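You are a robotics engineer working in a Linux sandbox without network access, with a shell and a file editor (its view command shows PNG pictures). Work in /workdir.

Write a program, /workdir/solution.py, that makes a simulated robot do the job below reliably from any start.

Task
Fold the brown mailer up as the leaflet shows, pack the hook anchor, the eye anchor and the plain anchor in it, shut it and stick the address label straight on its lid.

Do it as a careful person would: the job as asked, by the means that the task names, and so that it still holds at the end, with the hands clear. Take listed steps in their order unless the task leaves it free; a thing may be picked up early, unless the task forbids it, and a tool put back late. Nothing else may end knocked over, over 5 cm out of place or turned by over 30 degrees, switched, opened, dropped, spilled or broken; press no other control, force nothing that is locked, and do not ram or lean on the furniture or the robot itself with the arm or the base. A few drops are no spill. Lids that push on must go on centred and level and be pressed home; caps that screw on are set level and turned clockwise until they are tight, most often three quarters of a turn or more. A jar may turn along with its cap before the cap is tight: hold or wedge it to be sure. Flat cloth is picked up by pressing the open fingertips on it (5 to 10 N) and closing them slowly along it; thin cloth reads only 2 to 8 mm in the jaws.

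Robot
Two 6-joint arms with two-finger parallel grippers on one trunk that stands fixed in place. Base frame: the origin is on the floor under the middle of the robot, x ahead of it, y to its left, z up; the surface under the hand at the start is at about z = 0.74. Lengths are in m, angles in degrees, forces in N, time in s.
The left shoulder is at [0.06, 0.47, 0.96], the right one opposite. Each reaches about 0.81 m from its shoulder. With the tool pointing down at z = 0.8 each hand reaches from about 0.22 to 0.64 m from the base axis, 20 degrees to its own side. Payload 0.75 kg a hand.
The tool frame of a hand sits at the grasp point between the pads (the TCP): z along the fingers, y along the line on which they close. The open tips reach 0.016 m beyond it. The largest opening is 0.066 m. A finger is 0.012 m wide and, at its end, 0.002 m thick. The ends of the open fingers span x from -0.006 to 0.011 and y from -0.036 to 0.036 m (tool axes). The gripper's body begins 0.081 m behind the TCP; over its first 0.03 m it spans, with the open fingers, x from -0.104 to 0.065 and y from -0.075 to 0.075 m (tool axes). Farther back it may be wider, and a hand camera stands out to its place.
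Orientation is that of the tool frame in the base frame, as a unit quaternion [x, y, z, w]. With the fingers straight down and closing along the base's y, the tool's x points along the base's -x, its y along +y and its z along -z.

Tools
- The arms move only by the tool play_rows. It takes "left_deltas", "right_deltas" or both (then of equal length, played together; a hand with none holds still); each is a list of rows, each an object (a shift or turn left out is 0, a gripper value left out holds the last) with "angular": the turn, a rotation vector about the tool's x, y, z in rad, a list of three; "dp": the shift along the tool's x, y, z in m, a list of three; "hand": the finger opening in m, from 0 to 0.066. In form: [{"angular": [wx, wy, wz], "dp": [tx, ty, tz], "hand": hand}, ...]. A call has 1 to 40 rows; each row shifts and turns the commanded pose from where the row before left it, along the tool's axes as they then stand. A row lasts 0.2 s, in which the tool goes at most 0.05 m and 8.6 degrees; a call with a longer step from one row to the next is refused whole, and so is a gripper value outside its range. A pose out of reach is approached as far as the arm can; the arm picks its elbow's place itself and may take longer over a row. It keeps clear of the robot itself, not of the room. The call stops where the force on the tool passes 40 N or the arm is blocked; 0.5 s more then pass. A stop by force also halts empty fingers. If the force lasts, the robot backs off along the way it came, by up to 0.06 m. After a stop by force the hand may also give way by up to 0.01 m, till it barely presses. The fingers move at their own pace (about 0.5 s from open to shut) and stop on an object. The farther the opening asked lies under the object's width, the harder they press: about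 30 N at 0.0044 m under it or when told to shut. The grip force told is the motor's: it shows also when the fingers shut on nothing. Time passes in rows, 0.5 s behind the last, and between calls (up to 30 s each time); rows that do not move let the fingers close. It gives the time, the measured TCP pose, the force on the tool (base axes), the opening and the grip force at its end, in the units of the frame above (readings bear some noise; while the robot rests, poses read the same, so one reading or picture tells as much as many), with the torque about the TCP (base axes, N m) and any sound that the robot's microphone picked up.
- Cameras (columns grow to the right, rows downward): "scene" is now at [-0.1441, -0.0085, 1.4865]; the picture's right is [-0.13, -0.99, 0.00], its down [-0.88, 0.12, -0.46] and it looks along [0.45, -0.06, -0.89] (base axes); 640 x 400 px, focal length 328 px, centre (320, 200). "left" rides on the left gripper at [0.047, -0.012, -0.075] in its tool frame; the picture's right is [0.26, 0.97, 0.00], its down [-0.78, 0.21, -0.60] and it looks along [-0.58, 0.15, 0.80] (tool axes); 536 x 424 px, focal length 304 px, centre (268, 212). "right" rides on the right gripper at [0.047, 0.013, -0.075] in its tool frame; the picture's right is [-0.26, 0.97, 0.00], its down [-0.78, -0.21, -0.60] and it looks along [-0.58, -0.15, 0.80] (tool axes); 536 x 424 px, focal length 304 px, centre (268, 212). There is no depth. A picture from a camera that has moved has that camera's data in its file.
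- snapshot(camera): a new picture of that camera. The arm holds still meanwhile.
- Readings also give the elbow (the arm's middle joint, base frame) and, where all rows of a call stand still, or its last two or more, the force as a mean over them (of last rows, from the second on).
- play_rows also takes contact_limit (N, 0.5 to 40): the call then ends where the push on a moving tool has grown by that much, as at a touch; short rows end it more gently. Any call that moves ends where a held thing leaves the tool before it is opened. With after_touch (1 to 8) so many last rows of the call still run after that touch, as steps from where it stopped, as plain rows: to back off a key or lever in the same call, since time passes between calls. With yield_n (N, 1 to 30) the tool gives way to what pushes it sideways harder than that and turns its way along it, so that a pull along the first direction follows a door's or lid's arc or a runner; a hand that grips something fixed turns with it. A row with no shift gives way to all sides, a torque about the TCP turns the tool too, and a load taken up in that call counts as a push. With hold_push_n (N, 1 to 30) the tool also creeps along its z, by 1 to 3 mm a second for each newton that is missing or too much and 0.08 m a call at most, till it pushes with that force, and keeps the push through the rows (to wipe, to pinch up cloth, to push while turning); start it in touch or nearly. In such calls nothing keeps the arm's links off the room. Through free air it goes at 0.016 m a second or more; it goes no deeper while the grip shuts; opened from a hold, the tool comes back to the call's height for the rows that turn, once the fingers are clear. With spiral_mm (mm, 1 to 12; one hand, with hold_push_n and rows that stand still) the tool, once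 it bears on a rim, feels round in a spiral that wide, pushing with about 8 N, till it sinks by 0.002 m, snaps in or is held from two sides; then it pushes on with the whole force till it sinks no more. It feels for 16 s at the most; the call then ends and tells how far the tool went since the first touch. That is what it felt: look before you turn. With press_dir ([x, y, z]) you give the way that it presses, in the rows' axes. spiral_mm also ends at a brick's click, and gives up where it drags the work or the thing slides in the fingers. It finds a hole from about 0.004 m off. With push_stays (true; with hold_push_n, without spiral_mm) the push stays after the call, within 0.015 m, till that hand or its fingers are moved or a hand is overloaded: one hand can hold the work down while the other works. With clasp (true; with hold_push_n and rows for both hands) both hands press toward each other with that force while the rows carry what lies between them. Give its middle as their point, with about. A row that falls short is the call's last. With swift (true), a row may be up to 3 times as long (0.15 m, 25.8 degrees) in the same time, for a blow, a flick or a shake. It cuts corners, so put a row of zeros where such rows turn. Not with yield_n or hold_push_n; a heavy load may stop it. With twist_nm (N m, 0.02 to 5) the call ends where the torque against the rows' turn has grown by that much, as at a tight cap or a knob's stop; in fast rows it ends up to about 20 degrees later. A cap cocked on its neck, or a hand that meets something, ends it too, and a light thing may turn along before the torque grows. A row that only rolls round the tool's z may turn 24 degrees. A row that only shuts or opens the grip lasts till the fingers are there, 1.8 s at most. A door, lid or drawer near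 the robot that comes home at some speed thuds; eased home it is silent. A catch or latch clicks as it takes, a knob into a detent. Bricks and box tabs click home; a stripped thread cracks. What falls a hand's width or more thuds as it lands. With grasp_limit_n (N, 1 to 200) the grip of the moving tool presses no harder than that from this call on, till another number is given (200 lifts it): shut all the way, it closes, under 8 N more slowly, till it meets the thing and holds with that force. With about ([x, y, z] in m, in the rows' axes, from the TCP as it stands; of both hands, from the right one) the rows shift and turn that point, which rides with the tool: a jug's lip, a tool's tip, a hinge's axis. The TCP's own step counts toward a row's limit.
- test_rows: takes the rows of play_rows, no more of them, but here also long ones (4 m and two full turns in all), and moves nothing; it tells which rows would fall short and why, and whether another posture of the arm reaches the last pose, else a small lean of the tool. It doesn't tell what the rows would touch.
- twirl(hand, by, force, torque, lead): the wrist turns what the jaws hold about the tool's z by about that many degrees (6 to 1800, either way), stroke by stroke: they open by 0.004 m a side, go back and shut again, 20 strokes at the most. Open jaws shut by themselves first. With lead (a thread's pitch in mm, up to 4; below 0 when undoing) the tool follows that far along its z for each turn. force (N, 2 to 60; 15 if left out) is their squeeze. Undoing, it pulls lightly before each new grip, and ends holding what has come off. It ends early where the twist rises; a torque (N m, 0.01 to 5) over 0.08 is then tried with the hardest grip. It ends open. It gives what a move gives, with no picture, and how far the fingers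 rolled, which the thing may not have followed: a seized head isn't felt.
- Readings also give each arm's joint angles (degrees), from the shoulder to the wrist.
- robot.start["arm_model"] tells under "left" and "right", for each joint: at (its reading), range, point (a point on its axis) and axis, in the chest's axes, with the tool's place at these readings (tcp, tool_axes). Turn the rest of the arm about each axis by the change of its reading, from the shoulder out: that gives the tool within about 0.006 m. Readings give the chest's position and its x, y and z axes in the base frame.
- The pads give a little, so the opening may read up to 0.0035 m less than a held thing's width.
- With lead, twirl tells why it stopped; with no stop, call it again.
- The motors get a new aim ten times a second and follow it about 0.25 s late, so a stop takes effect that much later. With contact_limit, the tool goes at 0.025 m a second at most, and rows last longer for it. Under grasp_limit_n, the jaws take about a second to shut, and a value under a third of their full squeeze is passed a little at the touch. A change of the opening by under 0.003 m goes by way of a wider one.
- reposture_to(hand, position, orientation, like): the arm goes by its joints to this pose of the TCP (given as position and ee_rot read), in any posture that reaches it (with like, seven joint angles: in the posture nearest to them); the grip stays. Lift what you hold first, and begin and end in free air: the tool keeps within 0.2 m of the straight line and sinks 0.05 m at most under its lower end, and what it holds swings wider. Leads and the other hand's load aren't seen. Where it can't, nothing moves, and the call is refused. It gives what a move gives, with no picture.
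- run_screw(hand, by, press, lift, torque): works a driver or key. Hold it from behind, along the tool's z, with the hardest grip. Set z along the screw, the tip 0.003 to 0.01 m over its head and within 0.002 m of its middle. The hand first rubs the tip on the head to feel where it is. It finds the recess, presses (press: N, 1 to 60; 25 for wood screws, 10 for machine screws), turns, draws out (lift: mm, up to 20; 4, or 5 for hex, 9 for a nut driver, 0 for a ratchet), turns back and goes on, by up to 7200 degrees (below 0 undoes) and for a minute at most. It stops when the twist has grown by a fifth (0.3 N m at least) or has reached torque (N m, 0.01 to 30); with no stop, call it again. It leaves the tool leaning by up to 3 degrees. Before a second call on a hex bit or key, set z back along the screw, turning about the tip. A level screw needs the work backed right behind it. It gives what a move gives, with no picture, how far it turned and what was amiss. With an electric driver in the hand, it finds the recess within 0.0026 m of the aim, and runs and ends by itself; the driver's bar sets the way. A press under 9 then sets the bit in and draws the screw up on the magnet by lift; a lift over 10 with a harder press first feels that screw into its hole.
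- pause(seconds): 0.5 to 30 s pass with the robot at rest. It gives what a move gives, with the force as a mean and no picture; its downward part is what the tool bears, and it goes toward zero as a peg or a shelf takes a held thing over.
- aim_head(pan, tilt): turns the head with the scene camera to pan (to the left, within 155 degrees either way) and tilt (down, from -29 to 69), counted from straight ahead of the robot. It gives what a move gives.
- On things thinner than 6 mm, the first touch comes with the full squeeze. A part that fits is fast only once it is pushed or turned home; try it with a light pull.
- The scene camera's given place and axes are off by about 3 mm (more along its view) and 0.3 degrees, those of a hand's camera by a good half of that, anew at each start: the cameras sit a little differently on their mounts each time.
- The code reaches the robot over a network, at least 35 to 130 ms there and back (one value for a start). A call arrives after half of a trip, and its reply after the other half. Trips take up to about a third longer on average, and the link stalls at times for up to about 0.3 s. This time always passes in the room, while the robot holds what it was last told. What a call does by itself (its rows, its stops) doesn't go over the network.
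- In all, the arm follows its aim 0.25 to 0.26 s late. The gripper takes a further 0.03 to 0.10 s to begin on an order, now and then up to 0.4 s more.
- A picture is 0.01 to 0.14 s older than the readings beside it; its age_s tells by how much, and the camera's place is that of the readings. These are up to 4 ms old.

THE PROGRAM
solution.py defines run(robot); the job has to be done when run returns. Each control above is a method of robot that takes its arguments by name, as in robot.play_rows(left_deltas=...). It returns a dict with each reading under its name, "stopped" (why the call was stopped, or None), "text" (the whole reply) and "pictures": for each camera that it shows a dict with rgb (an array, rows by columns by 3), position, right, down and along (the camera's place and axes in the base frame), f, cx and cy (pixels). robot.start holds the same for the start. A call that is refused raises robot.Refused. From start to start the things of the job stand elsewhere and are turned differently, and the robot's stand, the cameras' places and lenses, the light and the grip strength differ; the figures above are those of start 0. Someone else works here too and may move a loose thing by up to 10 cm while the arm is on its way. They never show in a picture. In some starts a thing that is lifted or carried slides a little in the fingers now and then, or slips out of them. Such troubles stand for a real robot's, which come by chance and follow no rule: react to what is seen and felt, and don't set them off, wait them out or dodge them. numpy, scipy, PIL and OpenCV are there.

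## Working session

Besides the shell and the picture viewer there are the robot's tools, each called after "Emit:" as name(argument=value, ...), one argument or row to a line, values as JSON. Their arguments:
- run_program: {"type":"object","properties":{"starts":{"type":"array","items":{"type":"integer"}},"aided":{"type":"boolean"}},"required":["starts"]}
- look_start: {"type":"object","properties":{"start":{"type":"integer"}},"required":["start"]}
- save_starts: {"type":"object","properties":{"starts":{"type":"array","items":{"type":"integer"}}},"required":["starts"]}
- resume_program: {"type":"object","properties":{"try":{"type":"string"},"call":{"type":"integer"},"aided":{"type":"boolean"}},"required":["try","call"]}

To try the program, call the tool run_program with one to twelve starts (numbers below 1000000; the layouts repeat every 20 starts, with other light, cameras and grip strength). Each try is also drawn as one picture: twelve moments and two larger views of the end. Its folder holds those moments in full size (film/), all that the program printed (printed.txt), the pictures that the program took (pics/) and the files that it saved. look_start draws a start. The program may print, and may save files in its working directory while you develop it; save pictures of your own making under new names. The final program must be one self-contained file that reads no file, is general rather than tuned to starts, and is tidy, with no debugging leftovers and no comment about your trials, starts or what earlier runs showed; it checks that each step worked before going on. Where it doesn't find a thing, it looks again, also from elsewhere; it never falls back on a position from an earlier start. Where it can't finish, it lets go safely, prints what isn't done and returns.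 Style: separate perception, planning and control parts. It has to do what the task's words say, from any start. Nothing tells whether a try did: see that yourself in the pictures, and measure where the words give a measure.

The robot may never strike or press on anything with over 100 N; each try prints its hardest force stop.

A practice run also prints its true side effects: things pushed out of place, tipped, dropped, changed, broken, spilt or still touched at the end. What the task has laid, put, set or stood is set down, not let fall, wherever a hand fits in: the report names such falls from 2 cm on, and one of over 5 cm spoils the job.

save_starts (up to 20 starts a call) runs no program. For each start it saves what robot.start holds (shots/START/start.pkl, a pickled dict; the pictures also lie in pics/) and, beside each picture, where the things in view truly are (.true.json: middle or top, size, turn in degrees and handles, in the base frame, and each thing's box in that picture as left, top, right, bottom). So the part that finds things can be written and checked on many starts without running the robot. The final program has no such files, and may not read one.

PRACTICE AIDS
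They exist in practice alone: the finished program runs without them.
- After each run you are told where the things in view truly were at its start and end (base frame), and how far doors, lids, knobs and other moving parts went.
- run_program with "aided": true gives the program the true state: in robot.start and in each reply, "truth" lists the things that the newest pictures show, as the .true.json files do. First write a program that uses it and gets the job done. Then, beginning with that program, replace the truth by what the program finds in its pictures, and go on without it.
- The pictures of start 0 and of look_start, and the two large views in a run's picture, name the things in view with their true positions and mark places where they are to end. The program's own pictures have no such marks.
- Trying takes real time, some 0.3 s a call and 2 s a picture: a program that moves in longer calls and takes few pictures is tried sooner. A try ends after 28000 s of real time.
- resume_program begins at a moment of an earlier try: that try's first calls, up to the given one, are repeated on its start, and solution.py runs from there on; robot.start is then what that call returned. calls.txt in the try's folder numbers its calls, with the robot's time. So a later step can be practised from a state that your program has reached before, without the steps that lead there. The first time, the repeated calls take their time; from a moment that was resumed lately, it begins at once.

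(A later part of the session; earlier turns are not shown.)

```bash
cd /workdir; cat src/b_percept.py
```

```text
# ======================================================================================
# Perception
# ======================================================================================

class View:
    """A picture with its camera, whose pose is in the base frame."""

    def __init__(self, picture):
        axes = np.column_stack([picture[key] for key in ('right', 'down', 'along')])
        self.pose = Pose(1000 * vec(*picture['position']), Rotation.from_matrix(axes).as_matrix())
        self.f, self.centre = picture['f'], vec(picture['cx'], picture['cy']) - 0.5
        self.rgb = np.asarray(picture['rgb'])[..., :3].astype(np.float32)
        log = np.log(self.rgb + 6)
        self.light = log.mean(2)
        self.warmth = log[..., 0] - log[..., 2]
        smooth = cv2.GaussianBlur(self.rgb, (0, 0), 1)
        black = (smooth.max(2) < 75) & (smooth[..., 0] < 1.25 * smooth[..., 2] + 14)
        black = cv2.morphologyEx(black.astype(np.uint8), cv2.MORPH_OPEN, np.ones((7, 7)))
        self.robot = cv2.dilate(black, np.ones((9, 9))).astype(np.float32)

    def pixels(self, points):
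        """Pixels of points given in the camera's frame."""
        return points[..., :2] / np.maximum(points[..., 2:], 1) * self.f + self.centre

    def project(self, points):
        return self.pixels(self.pose.inv(points))

    def cast(self, pixels, height):
        """Where the rays through pixels meet a level plane."""
        pixels = np.asarray(pixels, float)
        rays = np.concatenate([(pixels - self.centre) / self.f, np.ones_like(pixels[..., :1])], -1)
        rays = rays @ self.pose.R.T
        return self.pose.p + rays * (height - self.pose.p[2]) / rays[..., 2:]

    @staticmethod
    def sample(image, pixels, outside=np.nan):
        flat = pixels.reshape(len(pixels), -1, 2).astype(np.float32)
        values = cv2.remap(image, flat[..., 0], flat[..., 1], cv2.INTER_LINEAR,
                           borderValue=(outside,) * 4)
        return values.reshape(pixels.shape[:-1] + image.shape[2:])


def build_marks():
    """The visible lines of each panel: (start, end, whether it is a line on the card)."""
    marks = {name: [] for name in PANELS}
    for name, panel in PANELS.items():
        creases = [other for key, other in PANELS.items() if name in (key, other.parent)
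                   and other.parent is not None]
        outline = np.c_[panel.outline, np.full(len(panel.outline), CARD / 2)]
        if np.cross(outline, np.roll(outline, -1, 0))[:, 2].sum() < 0:
            outline = outline[::-1]
        for a, b in zip(outline, np.roll(outline, -1, 0)):
            on = [c for c in creases
                  if np.abs(np.cross(np.array([a, b]) - c.point, c.axis)).max() < 0.1]
            if not on or on[0] is panel:
                marks[name].append((a, b, bool(on)))
    return marks


MARKS = build_marks()


def hidden(points, eye, angles, owners):
    """Which points of the mailer another of its panels hides from the eye."""
    result = np.zeros(len(points), bool)
    for index, (name, panel) in enumerate(PANELS.items()):
        flat = folded(name, angles).inv
        p, e = flat(points) - CARD / 2 * Z, flat(eye) - CARD / 2 * Z
        crosses = (p[:, 2] * e[2] < 0) & (owners != index)
        for i in np.flatnonzero(crosses & ~result):
            hit = p[i] + (e - p[i]) * p[i, 2] / (p[i, 2] - e[2])
            result[i] = cv2.pointPolygonTest(panel.outline.astype(np.float32),
                                             (hit[0], hit[1]), True) > -1.5
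    return result


class Probes:
    """Short pieces of the mailer's lines, and how the picture looks across each of them."""

    def __init__(self, view, seen, angles, reach, panels):
        """`seen` is the mailer's pose in the camera's frame; `reach` is in pixels."""
        self.view, self.names = view, list(PANELS)
        eye, rows = seen.inv.p, []
        for name in panels:
            place = folded(name, angles)
            face = np.sign(place.inv(eye)[2] - CARD / 2)
            for a, b, ridge in MARKS[name]:
                along, length = unit(b - a), np.linalg.norm(b - a)
                share = np.linspace(0, 1, int(length) + 2)[:, None]
                dense = a + share * (b - a) + face * CARD / 2 * Z
                local = seen(place(dense))
                pixels = view.pixels(local)
                walked = np.r_[0, np.cumsum(np.linalg.norm(np.diff(pixels, axis=0), axis=1))]
                cell = np.floor(walked / max(walked[-1], 1) * 0.999 * round(walked[-1] / 14))
                for k in np.unique(cell) if walked[-1] > 7 else ():
                    i = int(np.median(np.flatnonzero(cell == k)))
                    if local[i, 2] > 30 and (np.abs(pixels[i] / view.centre - 1) < 1).all():
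                        rows.append((self.names.index(name), dense[i], along, ridge))
        self.count = len(rows)
        if not rows:
            return
        self.owner, self.flat, along, self.ridge = map(np.array, zip(*rows))
        points = self.place(self.flat, angles)
        self.origin = view.pixels(seen(points))
        tangent = view.pixels(seen(self.place(self.flat + 0.5 * along, angles))) - self.origin
        tangent /= np.linalg.norm(tangent, axis=1, keepdims=True)
        self.normal = tangent @ [[0, 1], [-1, 0]]
        outward = view.pixels(seen(self.place(self.flat + np.cross(along, Z), angles)))
        self.normal *= np.sign(((outward - self.origin) * self.normal).sum(1))[:, None]
        rim = view.pixels(seen(self.place(self.flat * [1, 1, -1] + CARD * Z, angles)))
        shows_rim = ((rim - self.origin) * self.normal).sum(1) > 1.5
        self.offsets = np.arange(-reach - 6, reach + 6.1, 0.5)
        grid = (self.origin[:, None, None] + self.offsets[:, None, None] * self.normal[:, None, None]
                + np.linspace(-6, 6, 7)[:, None] * tangent[:, None, None])
        self.free = ((view.sample(view.robot, grid, 1).max(2) < 0.5)
                     & ~hidden(points, eye, angles, self.owner)[:, None])
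        self.strength = self.respond(grid, shows_rim) * ndimage.minimum_filter1d(self.free, 9, 1)

    def place(self, flat, angles):
        points = np.empty_like(flat)
        for index in np.unique(self.owner):
            points[self.owner == index] = folded(self.names[index], angles)(flat[self.owner == index])
        return points

    def respond(self, grid, shows_rim):
        """0 to 1 across each piece: how much it looks like a dark line, or like an edge."""
        light, warmth = (self.view.sample(image, grid, 0).mean(2)
                         for image in (self.view.light, self.view.warmth))
        line = ndimage.gaussian_filter1d(light, 7, 1) - ndimage.gaussian_filter1d(light, 2, 1)
        step, tint = (ndimage.gaussian_filter1d(x, 2.2, 1, order=1) for x in (light, warmth))
        step = np.where(shows_rim[:, None] & (step > 0), 0, step)
        raw = np.where(self.ridge[:, None], line / 0.02, np.hypot(step / 0.012, tint / 0.010))
        peaks = (raw == ndimage.maximum_filter1d(raw, 5, 1)) & (raw > 0.3)
        return peaks * raw ** 2 / (1 + raw ** 2)

    def shifts(self, seen, angles):
        """How far each piece lies from where it was probed, across its line."""
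        pixels = self.view.pixels(seen(self.place(self.flat, angles)))
        return ((pixels - self.origin) * self.normal).sum(1)

    def match(self, shifts, spread):
        """The likeliest line near each piece, and the belief in it."""
        near = self.strength * np.exp(-0.5 * ((self.offsets - shifts[:, None]) / spread) ** 2)
        total = near.sum(1)
        return (near @ self.offsets) / np.maximum(total, 1e-9), total / (total + 0.15)

    def score(self, shifts, spread=1.5):
        """How well each piece lies on a line; NaN where the picture can't tell."""
        near = self.strength * np.exp(-0.5 * ((self.offsets - shifts[:, None]) / spread) ** 2)
        index = np.clip(np.searchsorted(self.offsets, shifts), 0, len(self.offsets) - 1)
        return np.where(self.free[np.arange(self.count), index], near.max(1), np.nan)


def nudged(pose, x):
    """A pose shifted by x[:3] and turned by x[3:6] in its own axes."""
    return pose @ Pose(x[:3], from_rotvec(np.radians(x[3:6])))


def slope(function, x, h=0.01):
    base = function(x)
    return np.column_stack([(function(x + h * e) - base) / h for e in np.eye(len(x))])


Fit = namedtuple('Fit', 'x information score pieces')


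def track(view, seen, angles, prior, loose=(), panels=PANELS, start=None, spreads=(10, 5, 2.5)):
    """Fits the mailer to a picture: a nudge of `seen`, then changes of the loose creases.

    `prior` is the covariance of these."""
    def state(x):
        changed = {name: angles.get(name, 0) + d for name, d in zip(loose, x[6:])}
        return nudged(seen, x), {**angles, **changed}

    x = np.zeros(len(prior)) if start is None else start
    stiffness = np.linalg.inv(prior)
    for spread in spreads:
        probes = Probes(view, *state(x), round(2.5 * spread), panels)
        if probes.count < 8:
            return Fit(x, 0 * prior, 0, 0)
        x0, J = x, slope(lambda y: probes.shifts(*state(y)), x)
        for width in np.geomspace(spread, 0.5 * spread, 8):
            found, belief = probes.match(J @ (x - x0), width)
            information = J.T * belief @ J / max(2.0, 0.6 * width) ** 2
            pull = J.T * belief @ (found + J @ x0) / max(2.0, 0.6 * width) ** 2
            x = np.linalg.solve(information + stiffness, pull)
    scores = probes.score(J @ (x - x0))
    pieces = int(np.isfinite(scores).sum())
    return Fit(x, information, np.nansum(scores) / max(pieces, 1), pieces)


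def nominal_mount(side):
    """A hand camera's pose from the fingertips."""
    axes = [[0.2563 * side, 0.9666, 0], [-0.7754, 0.2059 * side, -0.597],
            [-0.577, 0.1528 * side, 0.8023]]
    return Pose(vec(43.6, -12.45 * side, -91.5), Rotation.from_matrix(np.transpose(axes)).as_matrix())


FINGER_OUTLINE = np.array([[6.8, 40.4, -11.5], [5.1, 32.9, 0.5], [-4.95, 32.6, -0.2],
                           [-9.65, 33.95, -12.2]])


def measure_mount(view, side):
    """Where a hand camera truly sits, from the outline of the open fingertips."""
    nominal = nominal_mount(side)
    light = cv2.GaussianBlur(np.exp(view.light), (0, 0), 1.2)

    def misfit(shift):
        total = 0
        for flip in (1, -1):
            corners = view.pixels(Pose(nominal.p + shift, nominal.R).inv(FINGER_OUTLINE * [1, flip, 1]))
            for a, b in zip(corners, corners[1:]):
                normal = unit(b - a) @ [[0, 1], [-1, 0]]
                normal *= np.sign((a - corners.mean(0)) @ normal)
                line = np.linspace(a, b, 9)[1:-1]
                outer, inner = view.sample(light, np.array([line + normal, line - normal]), 0)
                total += np.mean(outer - inner)
        return 0.2 * shift @ shift - total

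    guesses = np.mgrid[-3:4:1.5, -3:4:1.5, -3:4:3].reshape(3, -1).T
    best = minimize(misfit, min(guesses, key=misfit) + 0.3, method='Powell', options={'xtol': 0.01})
    return Pose(nominal.p + best.x, nominal.R)


class Belief:
    """A Kalman filter over both arms' joint offsets and the mailer's place (x, y, z, yaw)."""

    JOINTS = {LEFT: slice(0, 6), RIGHT: slice(6, 12)}
    PLACE = slice(12, 16)

    def __init__(self):
        self.x = np.r_[np.zeros(14), TABLE, 0]
        self.P = np.diag(np.r_[[0.6, 0.6, 0.6, 2.5, 2, 3] * 2, 8, 8, 2, 2] ** 2)
        self.mount = {side: nominal_mount(side) for side in HAND}
        self.angles = {}

    def offsets(self, side):
        return self.x[self.JOINTS[side]].copy()

    @staticmethod
    def place_of(x):
        return Pose(x[12:15].copy(), turn(Z, x[15]))

    @property
    def place(self):
        return self.place_of(self.x)

    def put(self, pose, shift, spin):
        """The mailer is about at this pose, give or take so many mm and degrees."""
        self.x[[12, 13, 15]] = pose.p[0], pose.p[1], pose.yaw
        self.P[[12, 13, 15], [12, 13, 15]] += vec(shift, shift, spin) ** 2

    def doubt(self, shift, spin):
        self.put(self.place, shift, spin)

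    def camera(self, side, q, x=None):
        x = self.x if x is None else x
        return forward(side, q + x[self.JOINTS[side]]) @ self.mount[side]

    def see(self, view, side, q, loose=None, panels=PANELS):
        """Takes in a hand camera's picture if the mailer is found in it.

        `loose` maps creases whose angles are to be measured to their doubt in degrees."""
        loose = loose or {}
        joints = np.arange(16)[self.JOINTS[side]]
        P = self.P.copy()
        P[joints, joints] += vec(0.05, 0.06, 0.06, 0.15, 0.12, 0.15) ** 2
        seen = self.camera(side, q).inv @ self.place

        def nudge(x):
            change = seen.inv @ self.camera(side, q, x).inv @ self.place_of(x)
            return np.r_[change.p, np.degrees(rotvec(change.R))]

        H = slope(nudge, self.x)
        prior = np.diag(np.r_[np.zeros(6), list(loose.values())] ** 2)
        prior[:6, :6] = H @ P @ H.T + np.diag([0.04] * 3 + [0.005] * 3)
        fit = search(view, seen, self.angles, prior, list(loose), panels)
        if found(fit):
            gain = P @ H.T @ np.linalg.inv(prior[:6, :6])
            after = np.linalg.inv(np.linalg.inv(prior) + fit.information)
            self.x = self.x + gain @ fit.x[:6]
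            self.P = P - gain @ (prior - after)[:6, :6] @ gain.T
            for name, change in zip(loose, fit.x[6:]):
                self.angles[name] = self.angles.get(name, 0) + change
        return fit


def found(fit):
    return fit.score > 0.5 and fit.pieces >= 25


def search(view, seen, angles, prior, loose=(), panels=PANELS):
    """Tracks the mailer from the expected pose and, where that is unsure, from others."""
    def merit(fit):
        return (fit.score - 0.3) * fit.pieces - 0.3 * fit.x @ np.linalg.solve(prior, fit.x)

    best = track(view, seen, angles, prior, loose, panels)
    draws = np.random.default_rng(0).multivariate_normal(0 * best.x, prior, 6)
    for start in np.vstack([0 * best.x, draws]):
        if best.score > 0.6 and best.pieces >= 25:
            break
        fit = track(view, seen, angles, prior, loose, panels, start, (24, 12, 6, 2.5))
        best = max(best, fit, key=merit)
    return best
```

```bash
cd /workdir; cat src/z_dev.py; echo ------; sed -n '/^def run(robot)/,$p' solution.py
```

```text
# ---------------------------------------------------------------- development harness
import pickle, glob
from PIL import Image
np.set_printoptions(precision=1,suppress=True,linewidth=200)
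SH={'front wall':'F','back wall':'B','lid':'Lid','tuck flap':'T','left front ear':'lfe','right front ear':'rfe','left back ear':'lbe','right back ear':'rbe','left outer wall':'Lo','right outer wall':'Ro','left wall top':'Lt','right wall top':'Rt','left inner wall':'Li','right inner wall':'Ri','left lid wing':'lw','right lid wing':'rw'}
DQ18={LEFT:vec(-0.06,-0.24,0.36,1.01,-0.74,3.28),RIGHT:vec(0.38,0.39,-0.31,-1.88,0.39,1.56)}
class Spy:
    def __init__(s,robot,n=0):
        s.r=robot; s.start=robot.start; s.n=n; s.Refused=robot.Refused; s.T={}; s.seen=set(); s.note(robot.start); s.last=robot.start
    def note(s,r):
        if 'truth' in r:
            s.seen={t['name'] for t in r['truth']}
            for t in r['truth']: s.T[t['name']]=t
    def __getattr__(s,k):
        f=getattr(s.r,k)
        def g(**a):
            r=f(**a); s.n+=1; s.note(r); s.last=r
            x=[l for l in r['text'].split('\n') if any(w in l for w in('short','sound','click','thud','heard'))]
            if r['stopped'] or x: print('  !!',s.n,(r['stopped'] or '')[:110],[l[:150] for l in x])
            return r
        return g
    def ang(s,n):
        for k,v in SH.items():
            if v==n: return s.T['brown mailer '+k]['now']
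    def box(s):
        t=s.T['brown mailer']; ti=s.T.get('brown mailer front wall')
        yaw=t['yaw']+90
        return on_table(1000*t['centre'][0],1000*t['centre'][1],yaw)
def log(A,tag='',sides=()):
    s=A.robot; o=f'{s.n} {tag}'
    for side in sides:
        p=A.at(side).p; e=p-A.goal(side).p; F=A.frame.R.T@A.arm[side].felt
        o+=f" {HAND[side][0]}({p[0]:.0f},{p[1]:.0f},{p[2]:.0f}) e({e[0]:.0f},{e[1]:.0f},{e[2]:.0f}) F({F[0]:.0f},{F[1]:.0f},{F[2]:.0f}) w{A.arm[side].width:.1f}"
    d=tangles(A)
    o+=" | "+" ".join(f"{v}{'=' if 'brown mailer '+k in s.seen else '~'}{d[KEY[v]]:.0f}" for k,v in SH.items() if abs(d.get(KEY[v],0))>1.5)
    if 'brown mailer' in s.seen:
        t=s.T['brown mailer']; c=A.frame.inv(1000*vec(*t['centre'])); o+=f" box({c[0]:.0f},{c[1]:.0f},{c[2]:.0f} y{wrap(t['yaw']+90-A.frame.yaw):.0f} t{t['tilt']})"
    print(o)
def snap(A,cam,name=None):
    r=A.robot.snapshot(camera=cam); c=r['pictures'][cam]
    if name:
        Image.fromarray(c['rgb']).save(name+'.png'); pickle.dump(dict(pic=c,truth=r.get('truth'),q={k:a.q for k,a in A.arm.items()},frame=tuple(A.frame),bel=pack(A.bel.__dict__),T=A.robot.T),open(name+'.pkl','wb'))
    return c
def pack(x):
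    if isinstance(x,Pose): return ('POSE',x.p,x.R)
    if isinstance(x,dict): return {k:pack(v) for k,v in x.items()}
    return x
def unpack(x):
    if isinstance(x,tuple) and len(x)==3 and isinstance(x[0],str) and x[0]=='POSE': return Pose(x[1],x[2])
    if isinstance(x,dict): return {k:unpack(v) for k,v in x.items()}
    return x
def save(A,tag='',extra=None):
    n=A.robot.n; pickle.dump(pack(dict(arm={k:a.__dict__ for k,a in A.arm.items()},frame=A.frame,T=A.robot.T,bel=A.bel.__dict__,extra=extra)),open(f'st{n}.pkl','wb')); print('## checkpoint',n,tag)
def load(robot,run,n):
    d=unpack(pickle.load(open(glob.glob(f'/workdir/runs/{run}*/st{n}.pkl')[0],'rb')))
    A=Arms.__new__(Arms); A.robot=Spy(robot,n); A.robot.T={**d['T'],**A.robot.T}; A.frame=d['frame']; A.clicks=0; A.arm={}; A.extra=d['extra']; A.bel=Belief(); A.bel.__dict__=d['bel']
    for k,v in d['arm'].items(): A.arm[k]=Arm.__new__(Arm); A.arm[k].__dict__=v
    return A
KEY={'F':'front','B':'back','Lid':'lid','T':'flap','lfe':('ear',-1,1),'rfe':('ear',-1,-1),'lbe':('ear',1,1),'rbe':('ear',1,-1),'Lo':('outer',1),'Ro':('outer',-1),'Lt':('top',1),'Rt':('top',-1),'Li':('inner',1),'Ri':('inner',-1),'lw':('wing',1),'rw':('wing',-1)}
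def tangles(A):
    d={KEY[v]:A.robot.T['brown mailer '+k]['now'] for k,v in SH.items() if 'brown mailer '+k in A.robot.T}
    for wall,end in (('front',-1),('back',1)):
        for sd in ('left','right'):
            n=f'brown mailer {sd} {wall} ear'
            if n in A.robot.seen and f'brown mailer {wall} wall' not in A.robot.seen:
                ax=A.robot.box().R.T@vec(*A.robot.T[n]['axis']); k=end*(1 if sd=='left' else -1)
                d[wall]=atan2(k*ax[2],k*end*ax[0]); A.robot.T.setdefault(f'brown mailer {wall} wall',{})['now']=d[wall]
    return d
def look(A,side,name=None,mount=False,loose=None):
    n=name or f'v{A.robot.n+1}'
    v=View(snap(A,HAND[side],n)); B=A.bel; B.angles=tangles(A)
    if mount: B.mount[side]=measure_mount(v,side); print('mount',B.mount[side].p-nominal_mount(side).p)
    p0=A.at(side).p
    f=B.see(v,side,A.arm[side].q,loose)
    for k,a in A.arm.items(): a.calibrate(B.offsets(k))
    A.frame=B.place; t=A.robot.box()
    print(f'{A.robot.n} look {HAND[side][0]} {f.score:.2f} {f.pieces} tipshift',A.at(side).p-p0,'box-true',A.frame.p-t.p,round(A.frame.yaw-t.yaw,1))
    return f
def fresh(robot):
    A=Arms(Spy(robot)); A.bel=Belief()
    A.take(A.robot.aim_head(pan=0,tilt=60)); snap(A,'scene'); A.bel.put(A.robot.box(),0,0); A.frame=A.bel.place
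    for i,(p,back,cl) in enumerate([((-10,130,110),(0,0.25,1),(0,1,0)),((10,120,70),(0.25,0.7,1),(1,0,0)),((60,140,50),(0,0.5,1),(0,1,0))]):
        A.play({s:[Way(vec(*p)*[1,s,1],tool(vec(*back)*[1,s,1],vec(*cl)*[s,1,1]),OPEN)] for s in HAND},learn=True)
        for s in HAND: look(A,s,mount=i==0)
    print(A.bel.offsets(LEFT),A.bel.offsets(RIGHT)); snap(A,'scene')
    return A
def rebox(A,shift=2,spin=1):
    snap(A,'scene'); A.bel.put(A.robot.box(),shift,spin); A.frame=A.bel.place
def go(A,side,*ways,tag='',quiet=False,**k):
    ok=A.move(side,*ways,**k)
    if not quiet: log(A,tag,[side])
    return ok
def hold(A,side,u,v,tilt=20,force=18,gap=OPEN,back=None,closing=None):
    R=tool(lean(side*V,tilt) if back is None else back,side*U if closing is None else closing)
    A.move(side,Way(vec(u,v,90),R,gap,None,0*Z),Way(vec(u,v,20)),learn=True)
    go(A,side,Way(vec(u,v,5),speed=5),Way(force=-force*Z),tag='hold')
def unhold(A,side,z=90):
    p=A.at(side).p
    A.move(side,Way(force=0*Z),Way(vec(p[0],p[1],z),speed=20))
def pry(A,side,edge,out,radius,angle,tilt=20,closing=1,lg=False,push=4):
    """friction-lift with the outer fingertip"""
    back=lean(out,tilt); R=tool(back,closing*out); off=-closing*R[:,1]*OPEN/2
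    P=lambda r,z:edge+r*out+z*Z+off
    A.move(side,Way(P(6,70),R,OPEN,None,0*Z),Way(P(6,16)),learn=True)
    look(A,side)
    A.move(side,Way(P(6,8),R),learn=True)
    go(A,side,Way(P(6,0.5),speed=3),Way(force=-4*Z),tag='touch')
    z=(A.at(side).p-off)[2]; print('touch z',round(z,1))
    go(A,side,Way(P(0,z),speed=2,force=-5*Z-2*out),Way(force=-4*Z-push*out),Way(force=-2*Z-push*out),tag='edge')
    W=[Way(P(radius*(cos(a)-1),z+radius*sin(a)),speed=3.5,force=-push*(1+a/120)*(cos(a)*out+sin(a)*Z)) for a in steps(0,angle,6)]
    if lg:
        for i in range(0,len(W),3): go(A,side,*W[i:i+3])
    else: go(A,side,*W,tag='arc')
    a=angle-8; r=radius+14
    go(A,side,Way(P(r*cos(a)-radius,z+r*sin(a)),speed=6,force=0*Z),Way(P(12,r*sin(a)+10),speed=20),tag='free')
def nip(A,side,edge,out,length,angle,closing=1,sidelean=0,clear=3.5,squeeze=6,press=15,lg=True,tag='nip'):
    """edge: point on the free edge (z=0); out: outward direction; length: hinge to edge"""
    ax=np.cross(out,Z)          # folding axis
    def R(a): return turn(ax,a)@tool(lean(ax,sidelean),closing*out)
    a0=-3
    def P(a,w,heel,z=0): return heel+turn(ax,a)@out*w/2+z*Z
    heel=edge+(clear-OPEN)*out+3*Z
    A.move(side,Way(P(a0,OPEN,heel,60),R(a0),OPEN,None,0*Z),Way(P(a0,OPEN,heel,14)),learn=True,grasp_limit_n=squeeze)
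    look(A,side)
    A.move(side,Way(P(a0,OPEN,heel,8),R(a0)),learn=True)
    go(A,side,Way(P(a0,OPEN,heel,0),speed=3),Way(force=-8*Z),tag='touch')
    w=OPEN-clear
    A.arm[side].gap=0
    go(A,side,Way(P(a0,w,heel,0)),Way(),Way(),Way(force=-press*Z),tag='squeeze')
    W=[Way(P(a,w,heel),R(a)) for a in steps(a0,angle,3)]
    if lg:
        for i in range(0,len(W),4): go(A,side,*W[i:i+4],tag='  lift')
    else: go(A,side,*W,tag='lift')
    snap(A,'scene',tag+'_s'); log(A,'top',[side])
    A.arm[side].gap=OPEN
    go(A,side,Way(),Way(),Way(force=0*Z),Way(P(angle,w,heel,25)+5*out,speed=8),Way(P(angle,w,heel,80)),tag='free',grasp_limit_n=200)
def scoop_way(hinge,out,tilt=35,closing=1,gap=OPEN):
    R=tool(lean(out,tilt),closing*out); off=-closing*R[:,1]*gap/2
    def P(a,r,back=0):  # tip behind the panel at angle a
        return hinge+r*(cos(a)*out+sin(a)*Z)+(1.5+back)*(sin(a)*out-cos(a)*Z)+off
    return R,P,off

def drag2(A,target,force=10,pts=None,speed=8,tilt=20):
    pts=pts or {s:vec(0,s*120,3) for s in HAND}
    R={s:tool(lean(s*V,tilt),V) for s in HAND}
    A.play({s:[Way(pts[s]+70*Z,R[s],0,None,0*Z),Way(pts[s]+12*Z)] for s in HAND},learn=True,grasp_limit_n=200)
    A.play({s:[Way(pts[s],speed=4),Way(force=-force*Z)] for s in HAND}); log(A,'press',HAND)
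    rel=A.frame.inv@target; n=max(1,int(abs(rel.yaw)/5))
    A.play({s:[Way(k*rel.p*[1,1,0]+turn(Z,k*rel.yaw)@pts[s],speed=speed) for k in np.linspace(0,1,n+1)[1:]] for s in HAND})
    A.frame=target; log(A,'dragged',HAND)
    A.play({s:[Way(force=0*Z),Way(pts[s]+70*Z,speed=20)] for s in HAND}); rebox(A)
def tips(A,side,tag=''):
    p=A.at(side); w=A.arm[side].width; a,b=p.p+p.R[:,1]*w/2,p.p-p.R[:,1]*w/2
    print(f'{A.robot.n} {tag} tips',a.round(1),b.round(1),'w',round(w,1),'F',(A.frame.R.T@A.arm[side].felt).round(0))
def drag2(A,target,force=7,pts=None,speed=8,tilt=15):
    pts=pts or {s:vec(0,s*115,3) for s in HAND}
    R={s:tool(lean(s*V,tilt),V) for s in HAND}
    A.play({s:[Way(pts[s]+70*Z,R[s],0,None,0*Z),Way(pts[s]+12*Z)] for s in HAND},learn=True,grasp_limit_n=200)
    rel=A.frame.inv@target; n=max(1,int(abs(rel.yaw)/5))
    P={s:[k*rel.p*[1,1,0]+turn(Z,k*rel.yaw)@pts[s] for k in np.linspace(0,1,n+1)] for s in HAND}
    A.play({s:[Way(pts[s],speed=4),Way(force=-force*Z)]+[Way(b,speed=speed,force=-force*Z+0.5*force*unit(b-a)) for a,b in zip(P[s],P[s][1:])]+[Way(),Way(force=-force*Z)] for s in HAND})
    A.frame=target; log(A,'dragged',HAND)
    A.play({s:[Way(force=0*Z),Way(pts[s]+70*Z,speed=20)] for s in HAND}); rebox(A)
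def nip(A,side,edge,out,angle,closing=1,sidelean=0,clear=2.5,squeeze=13,press=24,tag='nip'):
    ax=np.cross(out,Z)
    def R(a): return turn(ax,a)@tool(lean(ax,sidelean),closing*out)
    def P(a,w,z=0): return heel+turn(ax,a)@out*w/2+z*Z
    heel=edge+(clear-OPEN)*out+3*Z; a0=-2.2
    A.move(side,Way(P(a0,OPEN,50),R(a0),OPEN,None,0*Z),Way(P(a0,OPEN,18)),learn=True,grasp_limit_n=squeeze)
    look(A,side)
    A.move(side,Way(P(a0,OPEN,8),R(a0)),learn=True)
    A.move(side,Way(P(a0,OPEN,1),speed=3),Way(force=-press*Z))
    A.arm[side].gap=54
    A.move(side,Way(P(a0,63,0)),Way(),Way(),Way(),*[Way(P(a,62.5),R(a)) for a in steps(a0,angle,3)],Way(),Way()); tips(A,side,tag); log(A)
    A.arm[side].gap=OPEN
    go(A,side,Way(),Way(),Way(force=0*Z),Way(P(angle,62,25)+5*out,speed=8),Way(P(angle/2,62,60),R(angle/2)),tag='free',grasp_limit_n=200)
def nip(A,side,edge,out,angle,closing=1,sidelean=0,clear=3,squeeze=6,press=15,tag='nip'):
    ax=np.cross(out,Z)
    def R(a): return turn(ax,a)@tool(lean(ax,sidelean),closing*out)
    def P(a,w,z=0): return heel+turn(ax,a)@out*w/2+z*Z
    heel=edge+(clear-OPEN)*out+3*Z; a0=-2.6
    A.move(side,Way(P(a0,OPEN,50),R(a0),OPEN,None,0*Z),Way(P(a0,OPEN,18)),learn=True,grasp_limit_n=squeeze)
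    look(A,side)
    A.move(side,Way(P(a0,OPEN,8),R(a0)),learn=True)
    A.move(side,Way(P(a0,OPEN,1),speed=3),Way(force=-press*Z))
    A.arm[side].gap=54
    A.move(side,Way(P(a0,63,0)),Way(),Way(),Way(),*[Way(P(a,62.5),R(a)) for a in steps(a0,angle,3)],Way(),Way()); tips(A,side,tag); log(A)
    A.arm[side].gap=OPEN
    go(A,side,Way(),Way(),Way(force=0*Z),Way(P(angle,62,25)+5*out,speed=8),Way(P(angle/2,62,60),R(angle/2)),tag='free',grasp_limit_n=200)
def ori(side,az,ln,roll):
    d=cos(az)*side*V-sin(az)*U
    return turn(np.cross(Z,d),ln)@turn(Z,side*roll)@tool(Z,side*U)
def ear_pt(end,side,ph,o,r=42,z=27):
    hinge=vec(end*WALL_U,side*EAR_V,0); d=cos(ph)*side*V-sin(ph)*end*U; n=sin(ph)*side*V+cos(ph)*end*U
    return hinge+r*d+z*Z+o*n
NORMAL=vec(45,25,110,0,45,45)
FLIP=vec(35,35,110,-90,-35,0)
def ear_ways(end,side,phs,z=16):
    W=[]
    for ph in phs:
        K=(-15,30,60,90,125,150)
        if end==BACK: az=np.interp(ph,K,(0,0,10,10,20,25)); ln=np.interp(ph,K,(45,45,45,45,50,50)); o=np.interp(ph,K,(22,11,7,5,3,4))
        else: az=np.interp(ph,K,(5,0,-5,-10,-10,-10)); ln=np.interp(ph,K,(40,40,40,38,35,35)); o=np.interp(ph,K,(24,13,6,5,6,6))
        W.append(Way(ear_pt(end,side,ph,o,44,z),ori(side,az,ln,-60),speed=9))
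    return W
def fold_ear(A,end,side,top=150,hold=12):
    w=ear_ways(end,side,[-18])[0]
    A.move(side,Way(w.p+30*side*V+65*Z,w.R,OPEN),Way(w.p+30*side*V+25*Z),learn=True); log(A,'hover',[side])
    A.bel.doubt(1.5,.5); look(A,side)
    go(A,side,Way(w.p+12*side*V+8*Z,w.R,0),Way(w.p),learn=True,tag='start')
    for phs in ((0,15,30),(45,60),(75,90),(108,125),(138,top)): go(A,side,*ear_ways(end,side,phs),tag=str(phs[-1]))
    A.wait(hold); log(A)
    W=ear_ways(end,side,(125,100,75,60))
    go(A,side,*[w._replace(speed=15) for w in W],Way(W[-1].p+35*side*V+40*Z),tag='free')
def nip(A,side,edge,out,angle,closing=1,clear=3,squeeze=6,press=15,tag='nip',hold=3):
    ax=np.cross(out,Z)
    def R(a): return turn(ax,a)@tool(Z,closing*out)
    def P(a,w,z=0): return heel+turn(ax,a)@out*w/2+z*Z
    heel=edge+(clear-OPEN)*out+3*Z; a0=-2.6
    A.move(side,Way(P(a0,OPEN,50),R(a0),OPEN,None,0*Z),Way(P(a0,OPEN,18)),learn=True,grasp_limit_n=squeeze)
    A.bel.doubt(1.5,.5); look(A,side)
    go(A,side,Way(P(a0,OPEN,8),R(a0)),learn=True,tag='over')
    A.move(side,Way(P(a0,OPEN,1),speed=3),Way(force=-press*Z))
    A.arm[side].gap=54
    A.move(side,Way(P(a0,63,0)),Way(),Way(),Way(),*[Way(P(a,62.5),R(a)) for a in steps(a0,angle,3)],*[Way()]*(5*hold)); tips(A,side,tag); log(A)
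    A.arm[side].gap=OPEN
    go(A,side,Way(),Way(),Way(force=0*Z),Way(P(angle,62,25)+5*out,speed=8),Way(P(angle/2,62,70),R(angle/2)),tag='free',grasp_limit_n=200)
def fold_ear(A,end,side,top=150,hold=12):
    w=ear_ways(end,side,[-18])[0]
    A.move(side,Way(w.p+30*side*V+65*Z,w.R,OPEN),Way(w.p+30*side*V+25*Z),learn=True)
    A.bel.doubt(1.5,.5); look(A,side)
    A.move(side,Way(w.p+12*side*V+8*Z,w.R,0),Way(w.p),learn=True)
    go(A,side,*ear_ways(end,side,(0,15,30,45,60,75,90,108,125,138,top)),tag='ear')
    A.wait(hold)
    W=ear_ways(end,side,(125,100,75,60))
    go(A,side,*[w._replace(speed=15) for w in W],Way(W[-1].p+35*side*V+40*Z),tag='free')
def side_R(side,l,bk=6): return turn(V,bk)@tool(lean(side*V,l),-V)
def scoop_side(A,side,u=-8):
    R=side_R(side,33,0); c=-side*R[:,1]; g=OPEN
    def O(v,z): return vec(u,side*v,z)-c*g/2
    A.move(side,Way(O(230,60),R,g),Way(O(230,25)),learn=True)
    A.bel.doubt(1.5,.5); look(A,side)
    go(A,side,Way(O(228,4),R,speed=10),learn=True,tag='low')
    def P(a,r): return O(98.3+r*cos(a)+1.5*sin(a),1.5+r*sin(a)-1.5*cos(a))
    go(A,side,Way(O(208,4),speed=4),*[Way(P(a,108),speed=6) for a in (8,15)],tag='in')
    for aa in ((25,35,45),(55,65,75),(83,90)): go(A,side,*[Way(P(a,106),speed=10) for a in aa],tag=str(aa[-1]))
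    A.wait(4)
    go(A,side,*[Way(P(a,106),speed=15) for a in (75,60,45)],Way(P(42,135),speed=15),tag='free')
def roll_side(A,side,u=-8):
    def W(I,l,g,speed=6):
        R=side_R(side,l); return Way(vec(u,side*I[0],I[1])-side*R[:,1]*g/2,R,g,speed)
    go(A,side,W((215,100),25,52,20),W((205,60),25,52,20),learn=True,tag='ready')
    go(A,side,*[W((101+120*cos(a),120*sin(a)-18),25,52,10) for a in (42,55,65,78,90)],tag='up')
    for k in ([((83,98),25,52),((68,88),25,52)],[((58,76),25,52)],[((52,62),25,53)],[((54,45),21,49)],[((62,31),15,40)],[((76,22),8,25)],[((90,20),3,10)]):
        go(A,side,*[W(*x) for x in k],tag=str(k[-1]))
    go(A,side,Way(gap=0),Way(),Way(),Way(),tag='shut')
def erect(A,end,side):
    R=ori(side,0,45,-60)
    if end==BACK:
        go(A,side,Way(vec(60,side*185,110),R),Way(vec(135,side*175,115)),Way(vec(125,side*118,110)),Way(vec(56,side*118,112),speed=8),Way(),tag='erect')
        go(A,side,Way(vec(90,side*125,112),speed=12),Way(vec(90,side*185,120)),tag='free')
    else:
        go(A,side,Way(vec(-50,side*150,75),R),Way(vec(-85,side*125,65)),Way(vec(-85,side*86,40)),Way(vec(-62,side*86,40),speed=4),Way(),tag='erect')
        go(A,side,Way(vec(-78,side*90,42),speed=8),Way(vec(-70,side*150,85)),tag='free')
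def roll_side(A,side,u=-8):
    def W(I,l,g,speed=6):
        R=side_R(side,l); return Way(vec(u,side*I[0],I[1])-side*R[:,1]*g/2,R,g,speed)
    A.move(side,W((215,100),25,52,20),W((205,60),25,52,20),learn=True)
    go(A,side,*[W((101+120*cos(a),120*sin(a)-18),25,52,10) for a in (42,55,65,78,90)],*[W(*x) for x in (((83,98),25,52),((68,88),25,52),((58,76),25,54),((50,62),25,57))],tag='over')
    for k in ([((51,45),21,54),((60,30),15,44)],[((76,20),8,26)],[((89,16),3,12)]):
        if not go(A,side,*[W(*x) for x in k],tag=str(k[-1])): go(A,side,W(*k[-1]),tag='again')
        print([l for l in A.robot.last['text'].split('\n') if not l.startswith(('left','right','chest','head','clock'))])
    go(A,side,Way(gap=0),Way(),Way(),Way(force=-8*Z),Way(),tag='shut')
    print([l for l in A.robot.last['text'].split('\n') if not l.startswith(('left','right','chest','head','clock'))],[k for k in A.robot.last if not k.startswith(('left','right'))])
def carry(A,side,target):
    T=A.goal(side); rel=A.frame.inv@target; rel=Pose(rel.p*[1,1,0],rel.R); G=rel@T
    go(A,side,Way(force=0*Z),Way(G.p,G.R,speed=15),Way(),tag='carry')
    A.bel.put(target,3,1.5); A.frame=A.bel.place
------
def run(robot):
    A=load(robot,'035',117)
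    side=RIGHT
    roll_side(A,side)
    unhold(A,LEFT,130)
    carry(A,side,on_table(345,-90,0)); log(A,'moved',[side])
    go(A,side,Way(gap=30),Way(),Way(vec(-8,-95,90),speed=15),tag='up')
    A.move(side,Way(vec(-8,-60,110),tool(lean(-V,20),-V),OPEN),learn=True); look(A,side)
    go(A,side,Way(vec(-8,-95,75),side_R(side,12),0),Way(vec(-8,-95,62),speed=4),Way(force=-10*Z),Way(),tag='top')
    go(A,side,Way(force=0*Z),Way(vec(-8,-95,90)),tag='off')
    hold(A,RIGHT,-8,-30,gap=0,back=lean(-V,20),closing=-V); save(A,'right done')
    side=LEFT
    nip(A,side,vec(-6,218.5,0),V,38,closing=-1)
    A.reposture(side,vec(60,200,130),ori(side,0,45,-60),FLIP)
    fold_ear(A,BACK,side)
    A.move(side,Way(vec(0,190,90)))
    fold_ear(A,FRONT,side); save(A,'ears')
    A.move(side,Way(vec(-8,190,90)))
    scoop_side(A,side); snap(A,'scene','scooped'); save(A,'scooped')
    roll_side(A,side); snap(A,'scene','rolled'); log(A); save(A,'rolled')
```

Emit:
resume_program(
  try="035_start18",
  call=117,
  aided=true,
)

```text
start 18: the program ran to its end; ended at 393 s after 55 calls; force stops 0; side effects: parcel is still touched; parcel left front ear is still touched; picture: runs/037_start18/film.png
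truly, at the start (base frame, m): brown mailer middle [0.323, -0.007, 0.741], turned -89.0 degrees; hook anchor middle [0.396, -0.319, 0.755], turned -90.0 degrees; brown mailer inside top [0.327, -0.006, 0.743], turned -89.0 degrees; eye anchor middle [0.461, -0.319, 0.755], turned -90.0 degrees; plain anchor middle [0.527, -0.3, 0.756], turned -90.0 degrees; address label middle [0.493, 0.302, 0.815], turned -59.0 degrees; brown mailer left outer wall middle [0.321, 0.121, 0.741], turned to -0.0 degrees (shut 90.0, open 0.0); brown mailer left wall top middle [0.321, 0.153, 0.741], turned to 0.0 degrees (shut 90.0, open 0.0); brown mailer left back ear middle [0.406, 0.114, 0.741], turned to 0.0 degrees (shut 90.0, open 0.0); brown mailer left inner wall middle [0.321, 0.185, 0.741], turned to 0.0 degrees (shut 90.0, open 0.0); brown mailer left front ear middle [0.237, 0.112, 0.741], turned to -0.0 degrees (shut 90.0, open 0.0); brown mailer back wall middle [0.408, -0.006, 0.741], turned to -0.0 degrees (shut 90.0, open 0.0); brown mailer front wall middle [0.237, -0.007, 0.741], turned to 0.0 degrees (shut 90.0, open 0.0); brown mailer left lid wing middle [0.492, 0.104, 0.741], turned to 0.0 degrees (shut 90.0, open 0.0); brown mailer lid middle [0.492, -0.005, 0.741], turned to -0.0 degrees (shut 90.0, open 0.0); brown mailer right inner wall middle [0.325, -0.198, 0.741], turned to 0.0 degrees (shut 90.0, open 0.0)
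truly, at the end (base frame, m): brown mailer middle [0.353, -0.089, 0.741], turned -94.0 degrees; hook anchor middle [0.396, -0.319, 0.755], turned -90.0 degrees; brown mailer inside top [0.357, -0.089, 0.743], turned -94.0 degrees; eye anchor middle [0.461, -0.319, 0.755], turned -90.0 degrees; brown mailer left front ear middle [0.327, 0.009, 0.771], turned to 87.9 degrees (shut 90.0, open 0.0); brown mailer left outer wall middle [0.362, 0.038, 0.741], turned to 0.0 degrees (shut 90.0, open 0.0); brown mailer right inner wall middle [0.347, -0.18, 0.772], turned to 99.1 degrees (shut 90.0, open 0.0); brown mailer front wall middle [0.295, -0.085, 0.77], turned to 86.3 degrees (shut 90.0, open 0.0); brown mailer right front ear middle [0.313, -0.182, 0.771], turned to 89.5 degrees (shut 90.0, open 0.0); brown mailer left wall top middle [0.364, 0.07, 0.742], turned to 1.5 degrees (shut 90.0, open 0.0); brown mailer back wall middle [0.413, -0.093, 0.77], turned to 83.3 degrees (shut 90.0, open 0.0); brown mailer left inner wall middle [0.367, 0.101, 0.749], turned to 14.3 degrees (shut 90.0, open 0.0); brown mailer lid middle [0.423, -0.094, 0.854], turned to 0.1 degrees (shut 90.0, open 0.0); brown mailer right lid wing middle [0.415, -0.202, 0.855], turned to 1.2 degrees (shut 90.0, open 0.0); brown mailer tuck flap middle [0.432, -0.095, 0.933], turned to -0.0 degrees (shut 90.0, open 0.0); orange sample tray middle [0.46, -0.315, 0.748], turned -90.0 degrees
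truly, parts that move: brown mailer left outer wall turns from 90 (shut) to 0 (open) degrees: -0 at the start, -0.2 to 3.1 on the way, 0 at the end; brown mailer left wall top turns from 90 (shut) to 0 (open) degrees: 0 at the start, -5 to 6.9 on the way, 1.5 at the end; brown mailer left back ear turns from 90 (shut) to 0 (open) degrees: 0 at the start, -7.9 to 6 on the way, 6 at the end; brown mailer left inner wall turns from 90 (shut) to 0 (open) degrees: 0 at the start, 0 to 36.5 on the way, 14.3 at the end; brown mailer left front ear turns from 90 (shut) to 0 (open) degrees: -0 at the start, -13.2 to 148.2 on the way, 87.9 at the end; brown mailer back wall turns from 90 (shut) to 0 (open) degrees: -0 at the start, -0 to 92.3 on the way, 83.3 at the end; brown mailer front wall turns from 90 (shut) to 0 (open) degrees: 0 at the start, 0 to 91.8 on the way, 86.3 at the end; brown mailer left lid wing turns from 90 (shut) to 0 (open) degrees: 0 at the start, -2.2 to 0.2 on the way, -2.2 at the end
,61,6) e(-8,2,-10) F(-3,5,6) w0.0 | F=87 B=83 lfe~-13 rfe=90 lbe=6 rbe=90 Ro=90 Rt=80 Li~4 Ri=99 lw~-2 box(0,1,1 y1 t0)
147 free l(16,160,45) e(-6,2,-11) F(6,-5,-7) w0.0 | F=87 B~83 lfe~-13 rfe=90 lbe=6 rbe=90 Ro=90 Rt=80 Li=12 Ri=99 lw~-2 box(0,1,1 y1 t0)
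150 look l 0.66 53 tipshift [ 1.2  1.8 -0.1] box-true [-0.6 -2.8  0.5] -0.3
152 ear l(-26,63,13) e(4,4,-3) F(-7,9,3) w0.3 | F=87 B=83 lfe=146 rfe~90 lbe=6 rbe=90 Ro=90 Rt=80 Li=12 Ri=99 lw~-2 box(0,3,0 y0 t0)
154 free l(-20,160,51) e(1,3,-5) F(7,-5,-6) w0.3 | F=86 B=83 lfe=88 rfe~90 lbe=6 rbe=90 Ro=90 Rt=80 Li=12 Ri=99 lw~-2 box(0,3,0 y0 t0)
## checkpoint 154 ears
157 look l 0.63 91 tipshift [-1.3 -1.5 -0.1] box-true [-0.3 -1.5  0.5] -0.5
158 low l(-5,201,21) e(3,0,-1) F(-7,3,5) w65.6 | F=86 B=83 lfe~88 rfe=90 lbe=6 rbe=90 Ro=90 Rt=80 Li=12 Ri=99 lw~-2 box(0,2,0 y1 t0)
159 in l(-8,176,43) e(-0,1,-3) F(-0,1,-8) w65.6 | F=86 B=83 lfe=88 rfe=90 lbe~6 rbe=90 Lo=3 Ro=90 Lt=6 Rt=80 Li=23 Ri=99 lw~-2 box(0,2,0 y1 t0)
160 45 l(-9,148,90) e(-1,1,-3) F(-1,1,-7) w65.6 | F=86 B=83 lfe=88 rfe=90 lbe~6 rbe=90 Lo~3 Ro=90 Rt=80 Li=14 Ri=99 lw=-2 box(0,2,0 y1 t0)
161 75 l(-10,101,120) e(-2,1,-2) F(-9,9,1) w65.6 | F=86 B=83 lfe=88 rfe=90 lbe=6 rbe=90 Lo~3 Ro=90 Rt=80 Li~14 Ri=99 lw=-2 box(0,2,0 y1 t0)
162 90 l(-10,74,123) e(-2,2,-2) F(-7,8,0) w65.6 | F=86 B=83 lfe=88 rfe=90 lbe=6 rbe=90 Lo~3 Ro=90 Rt=80 Li~14 Ri=99 lw=-2 box(0,2,0 y1 t0)
164 free l(-9,173,106) e(-1,1,-3) F(8,-7,-5) w65.6 | F=86 B=83 lfe=88 rfe=90 lbe~6 rbe=90 Lo~3 Ro=90 Rt=80 Li=14 Ri=99 lw=-2 box(0,2,0 y1 t0)
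## checkpoint 165 scooped
167 over l(-8,77,47) e(1,1,-3) F(-8,9,4) w56.9 | F=86 B=83 lfe=88 rfe=90 lbe=6 rbe~90 Ro=90 Rt=80 Li~14 Ri=99 lw=-2 box(0,2,0 y1 t0)
168 ((60, 30), 15, 44) l(-8,83,20) e(0,2,-4) F(-9,11,3) w43.5 | F=86 B=83 lfe=88 rfe=90 lbe=6 rbe~90 Ro=90 Rt=80 Li=14 Ri=99 lw~-2 box(0,2,0 y1 t0)
[]
169 ((76, 20), 8, 26) l(-8,91,15) e(-0,2,-3) F(-9,12,3) w26.3 | F=86 B=83 lfe=88 rfe=90 lbe=6 rbe~90 Ro=90 Rt=80 Li=14 Ri=99 lw~-2 box(0,2,0 y1 t0)
[]
170 ((89, 16), 3, 12) l(-8,97,12) e(0,2,-4) F(-10,13,3) w11.4 | F=86 B=83 lfe=88 rfe=90 lbe=6 rbe~90 Ro=90 Rt=80 Li=14 Ri=99 lw~-2 box(0,2,0 y1 t0)
[]
171 shut l(-7,95,12) e(1,0,-4) F(4,-5,6) w2.4 | F=86 B=83 lfe=88 rfe=90 lbe=6 rbe~90 Ro=90 Rt=80 Li=14 Ri=99 lw~-2 box(0,2,0 y1 t0)
[] ['stopped', 'text', 'clock', 'chest position', 'chest axes', 'head pan, tilt', 'truth', 'pictures']
172  | F=86 B=83 lfe=88 rfe=90 lbe=6 rbe~90 Ro=90 Rt=80 Li=14 Ri=99 lw~-2 box(0,2,0 y1 t0)
## checkpoint 172 rolled
```

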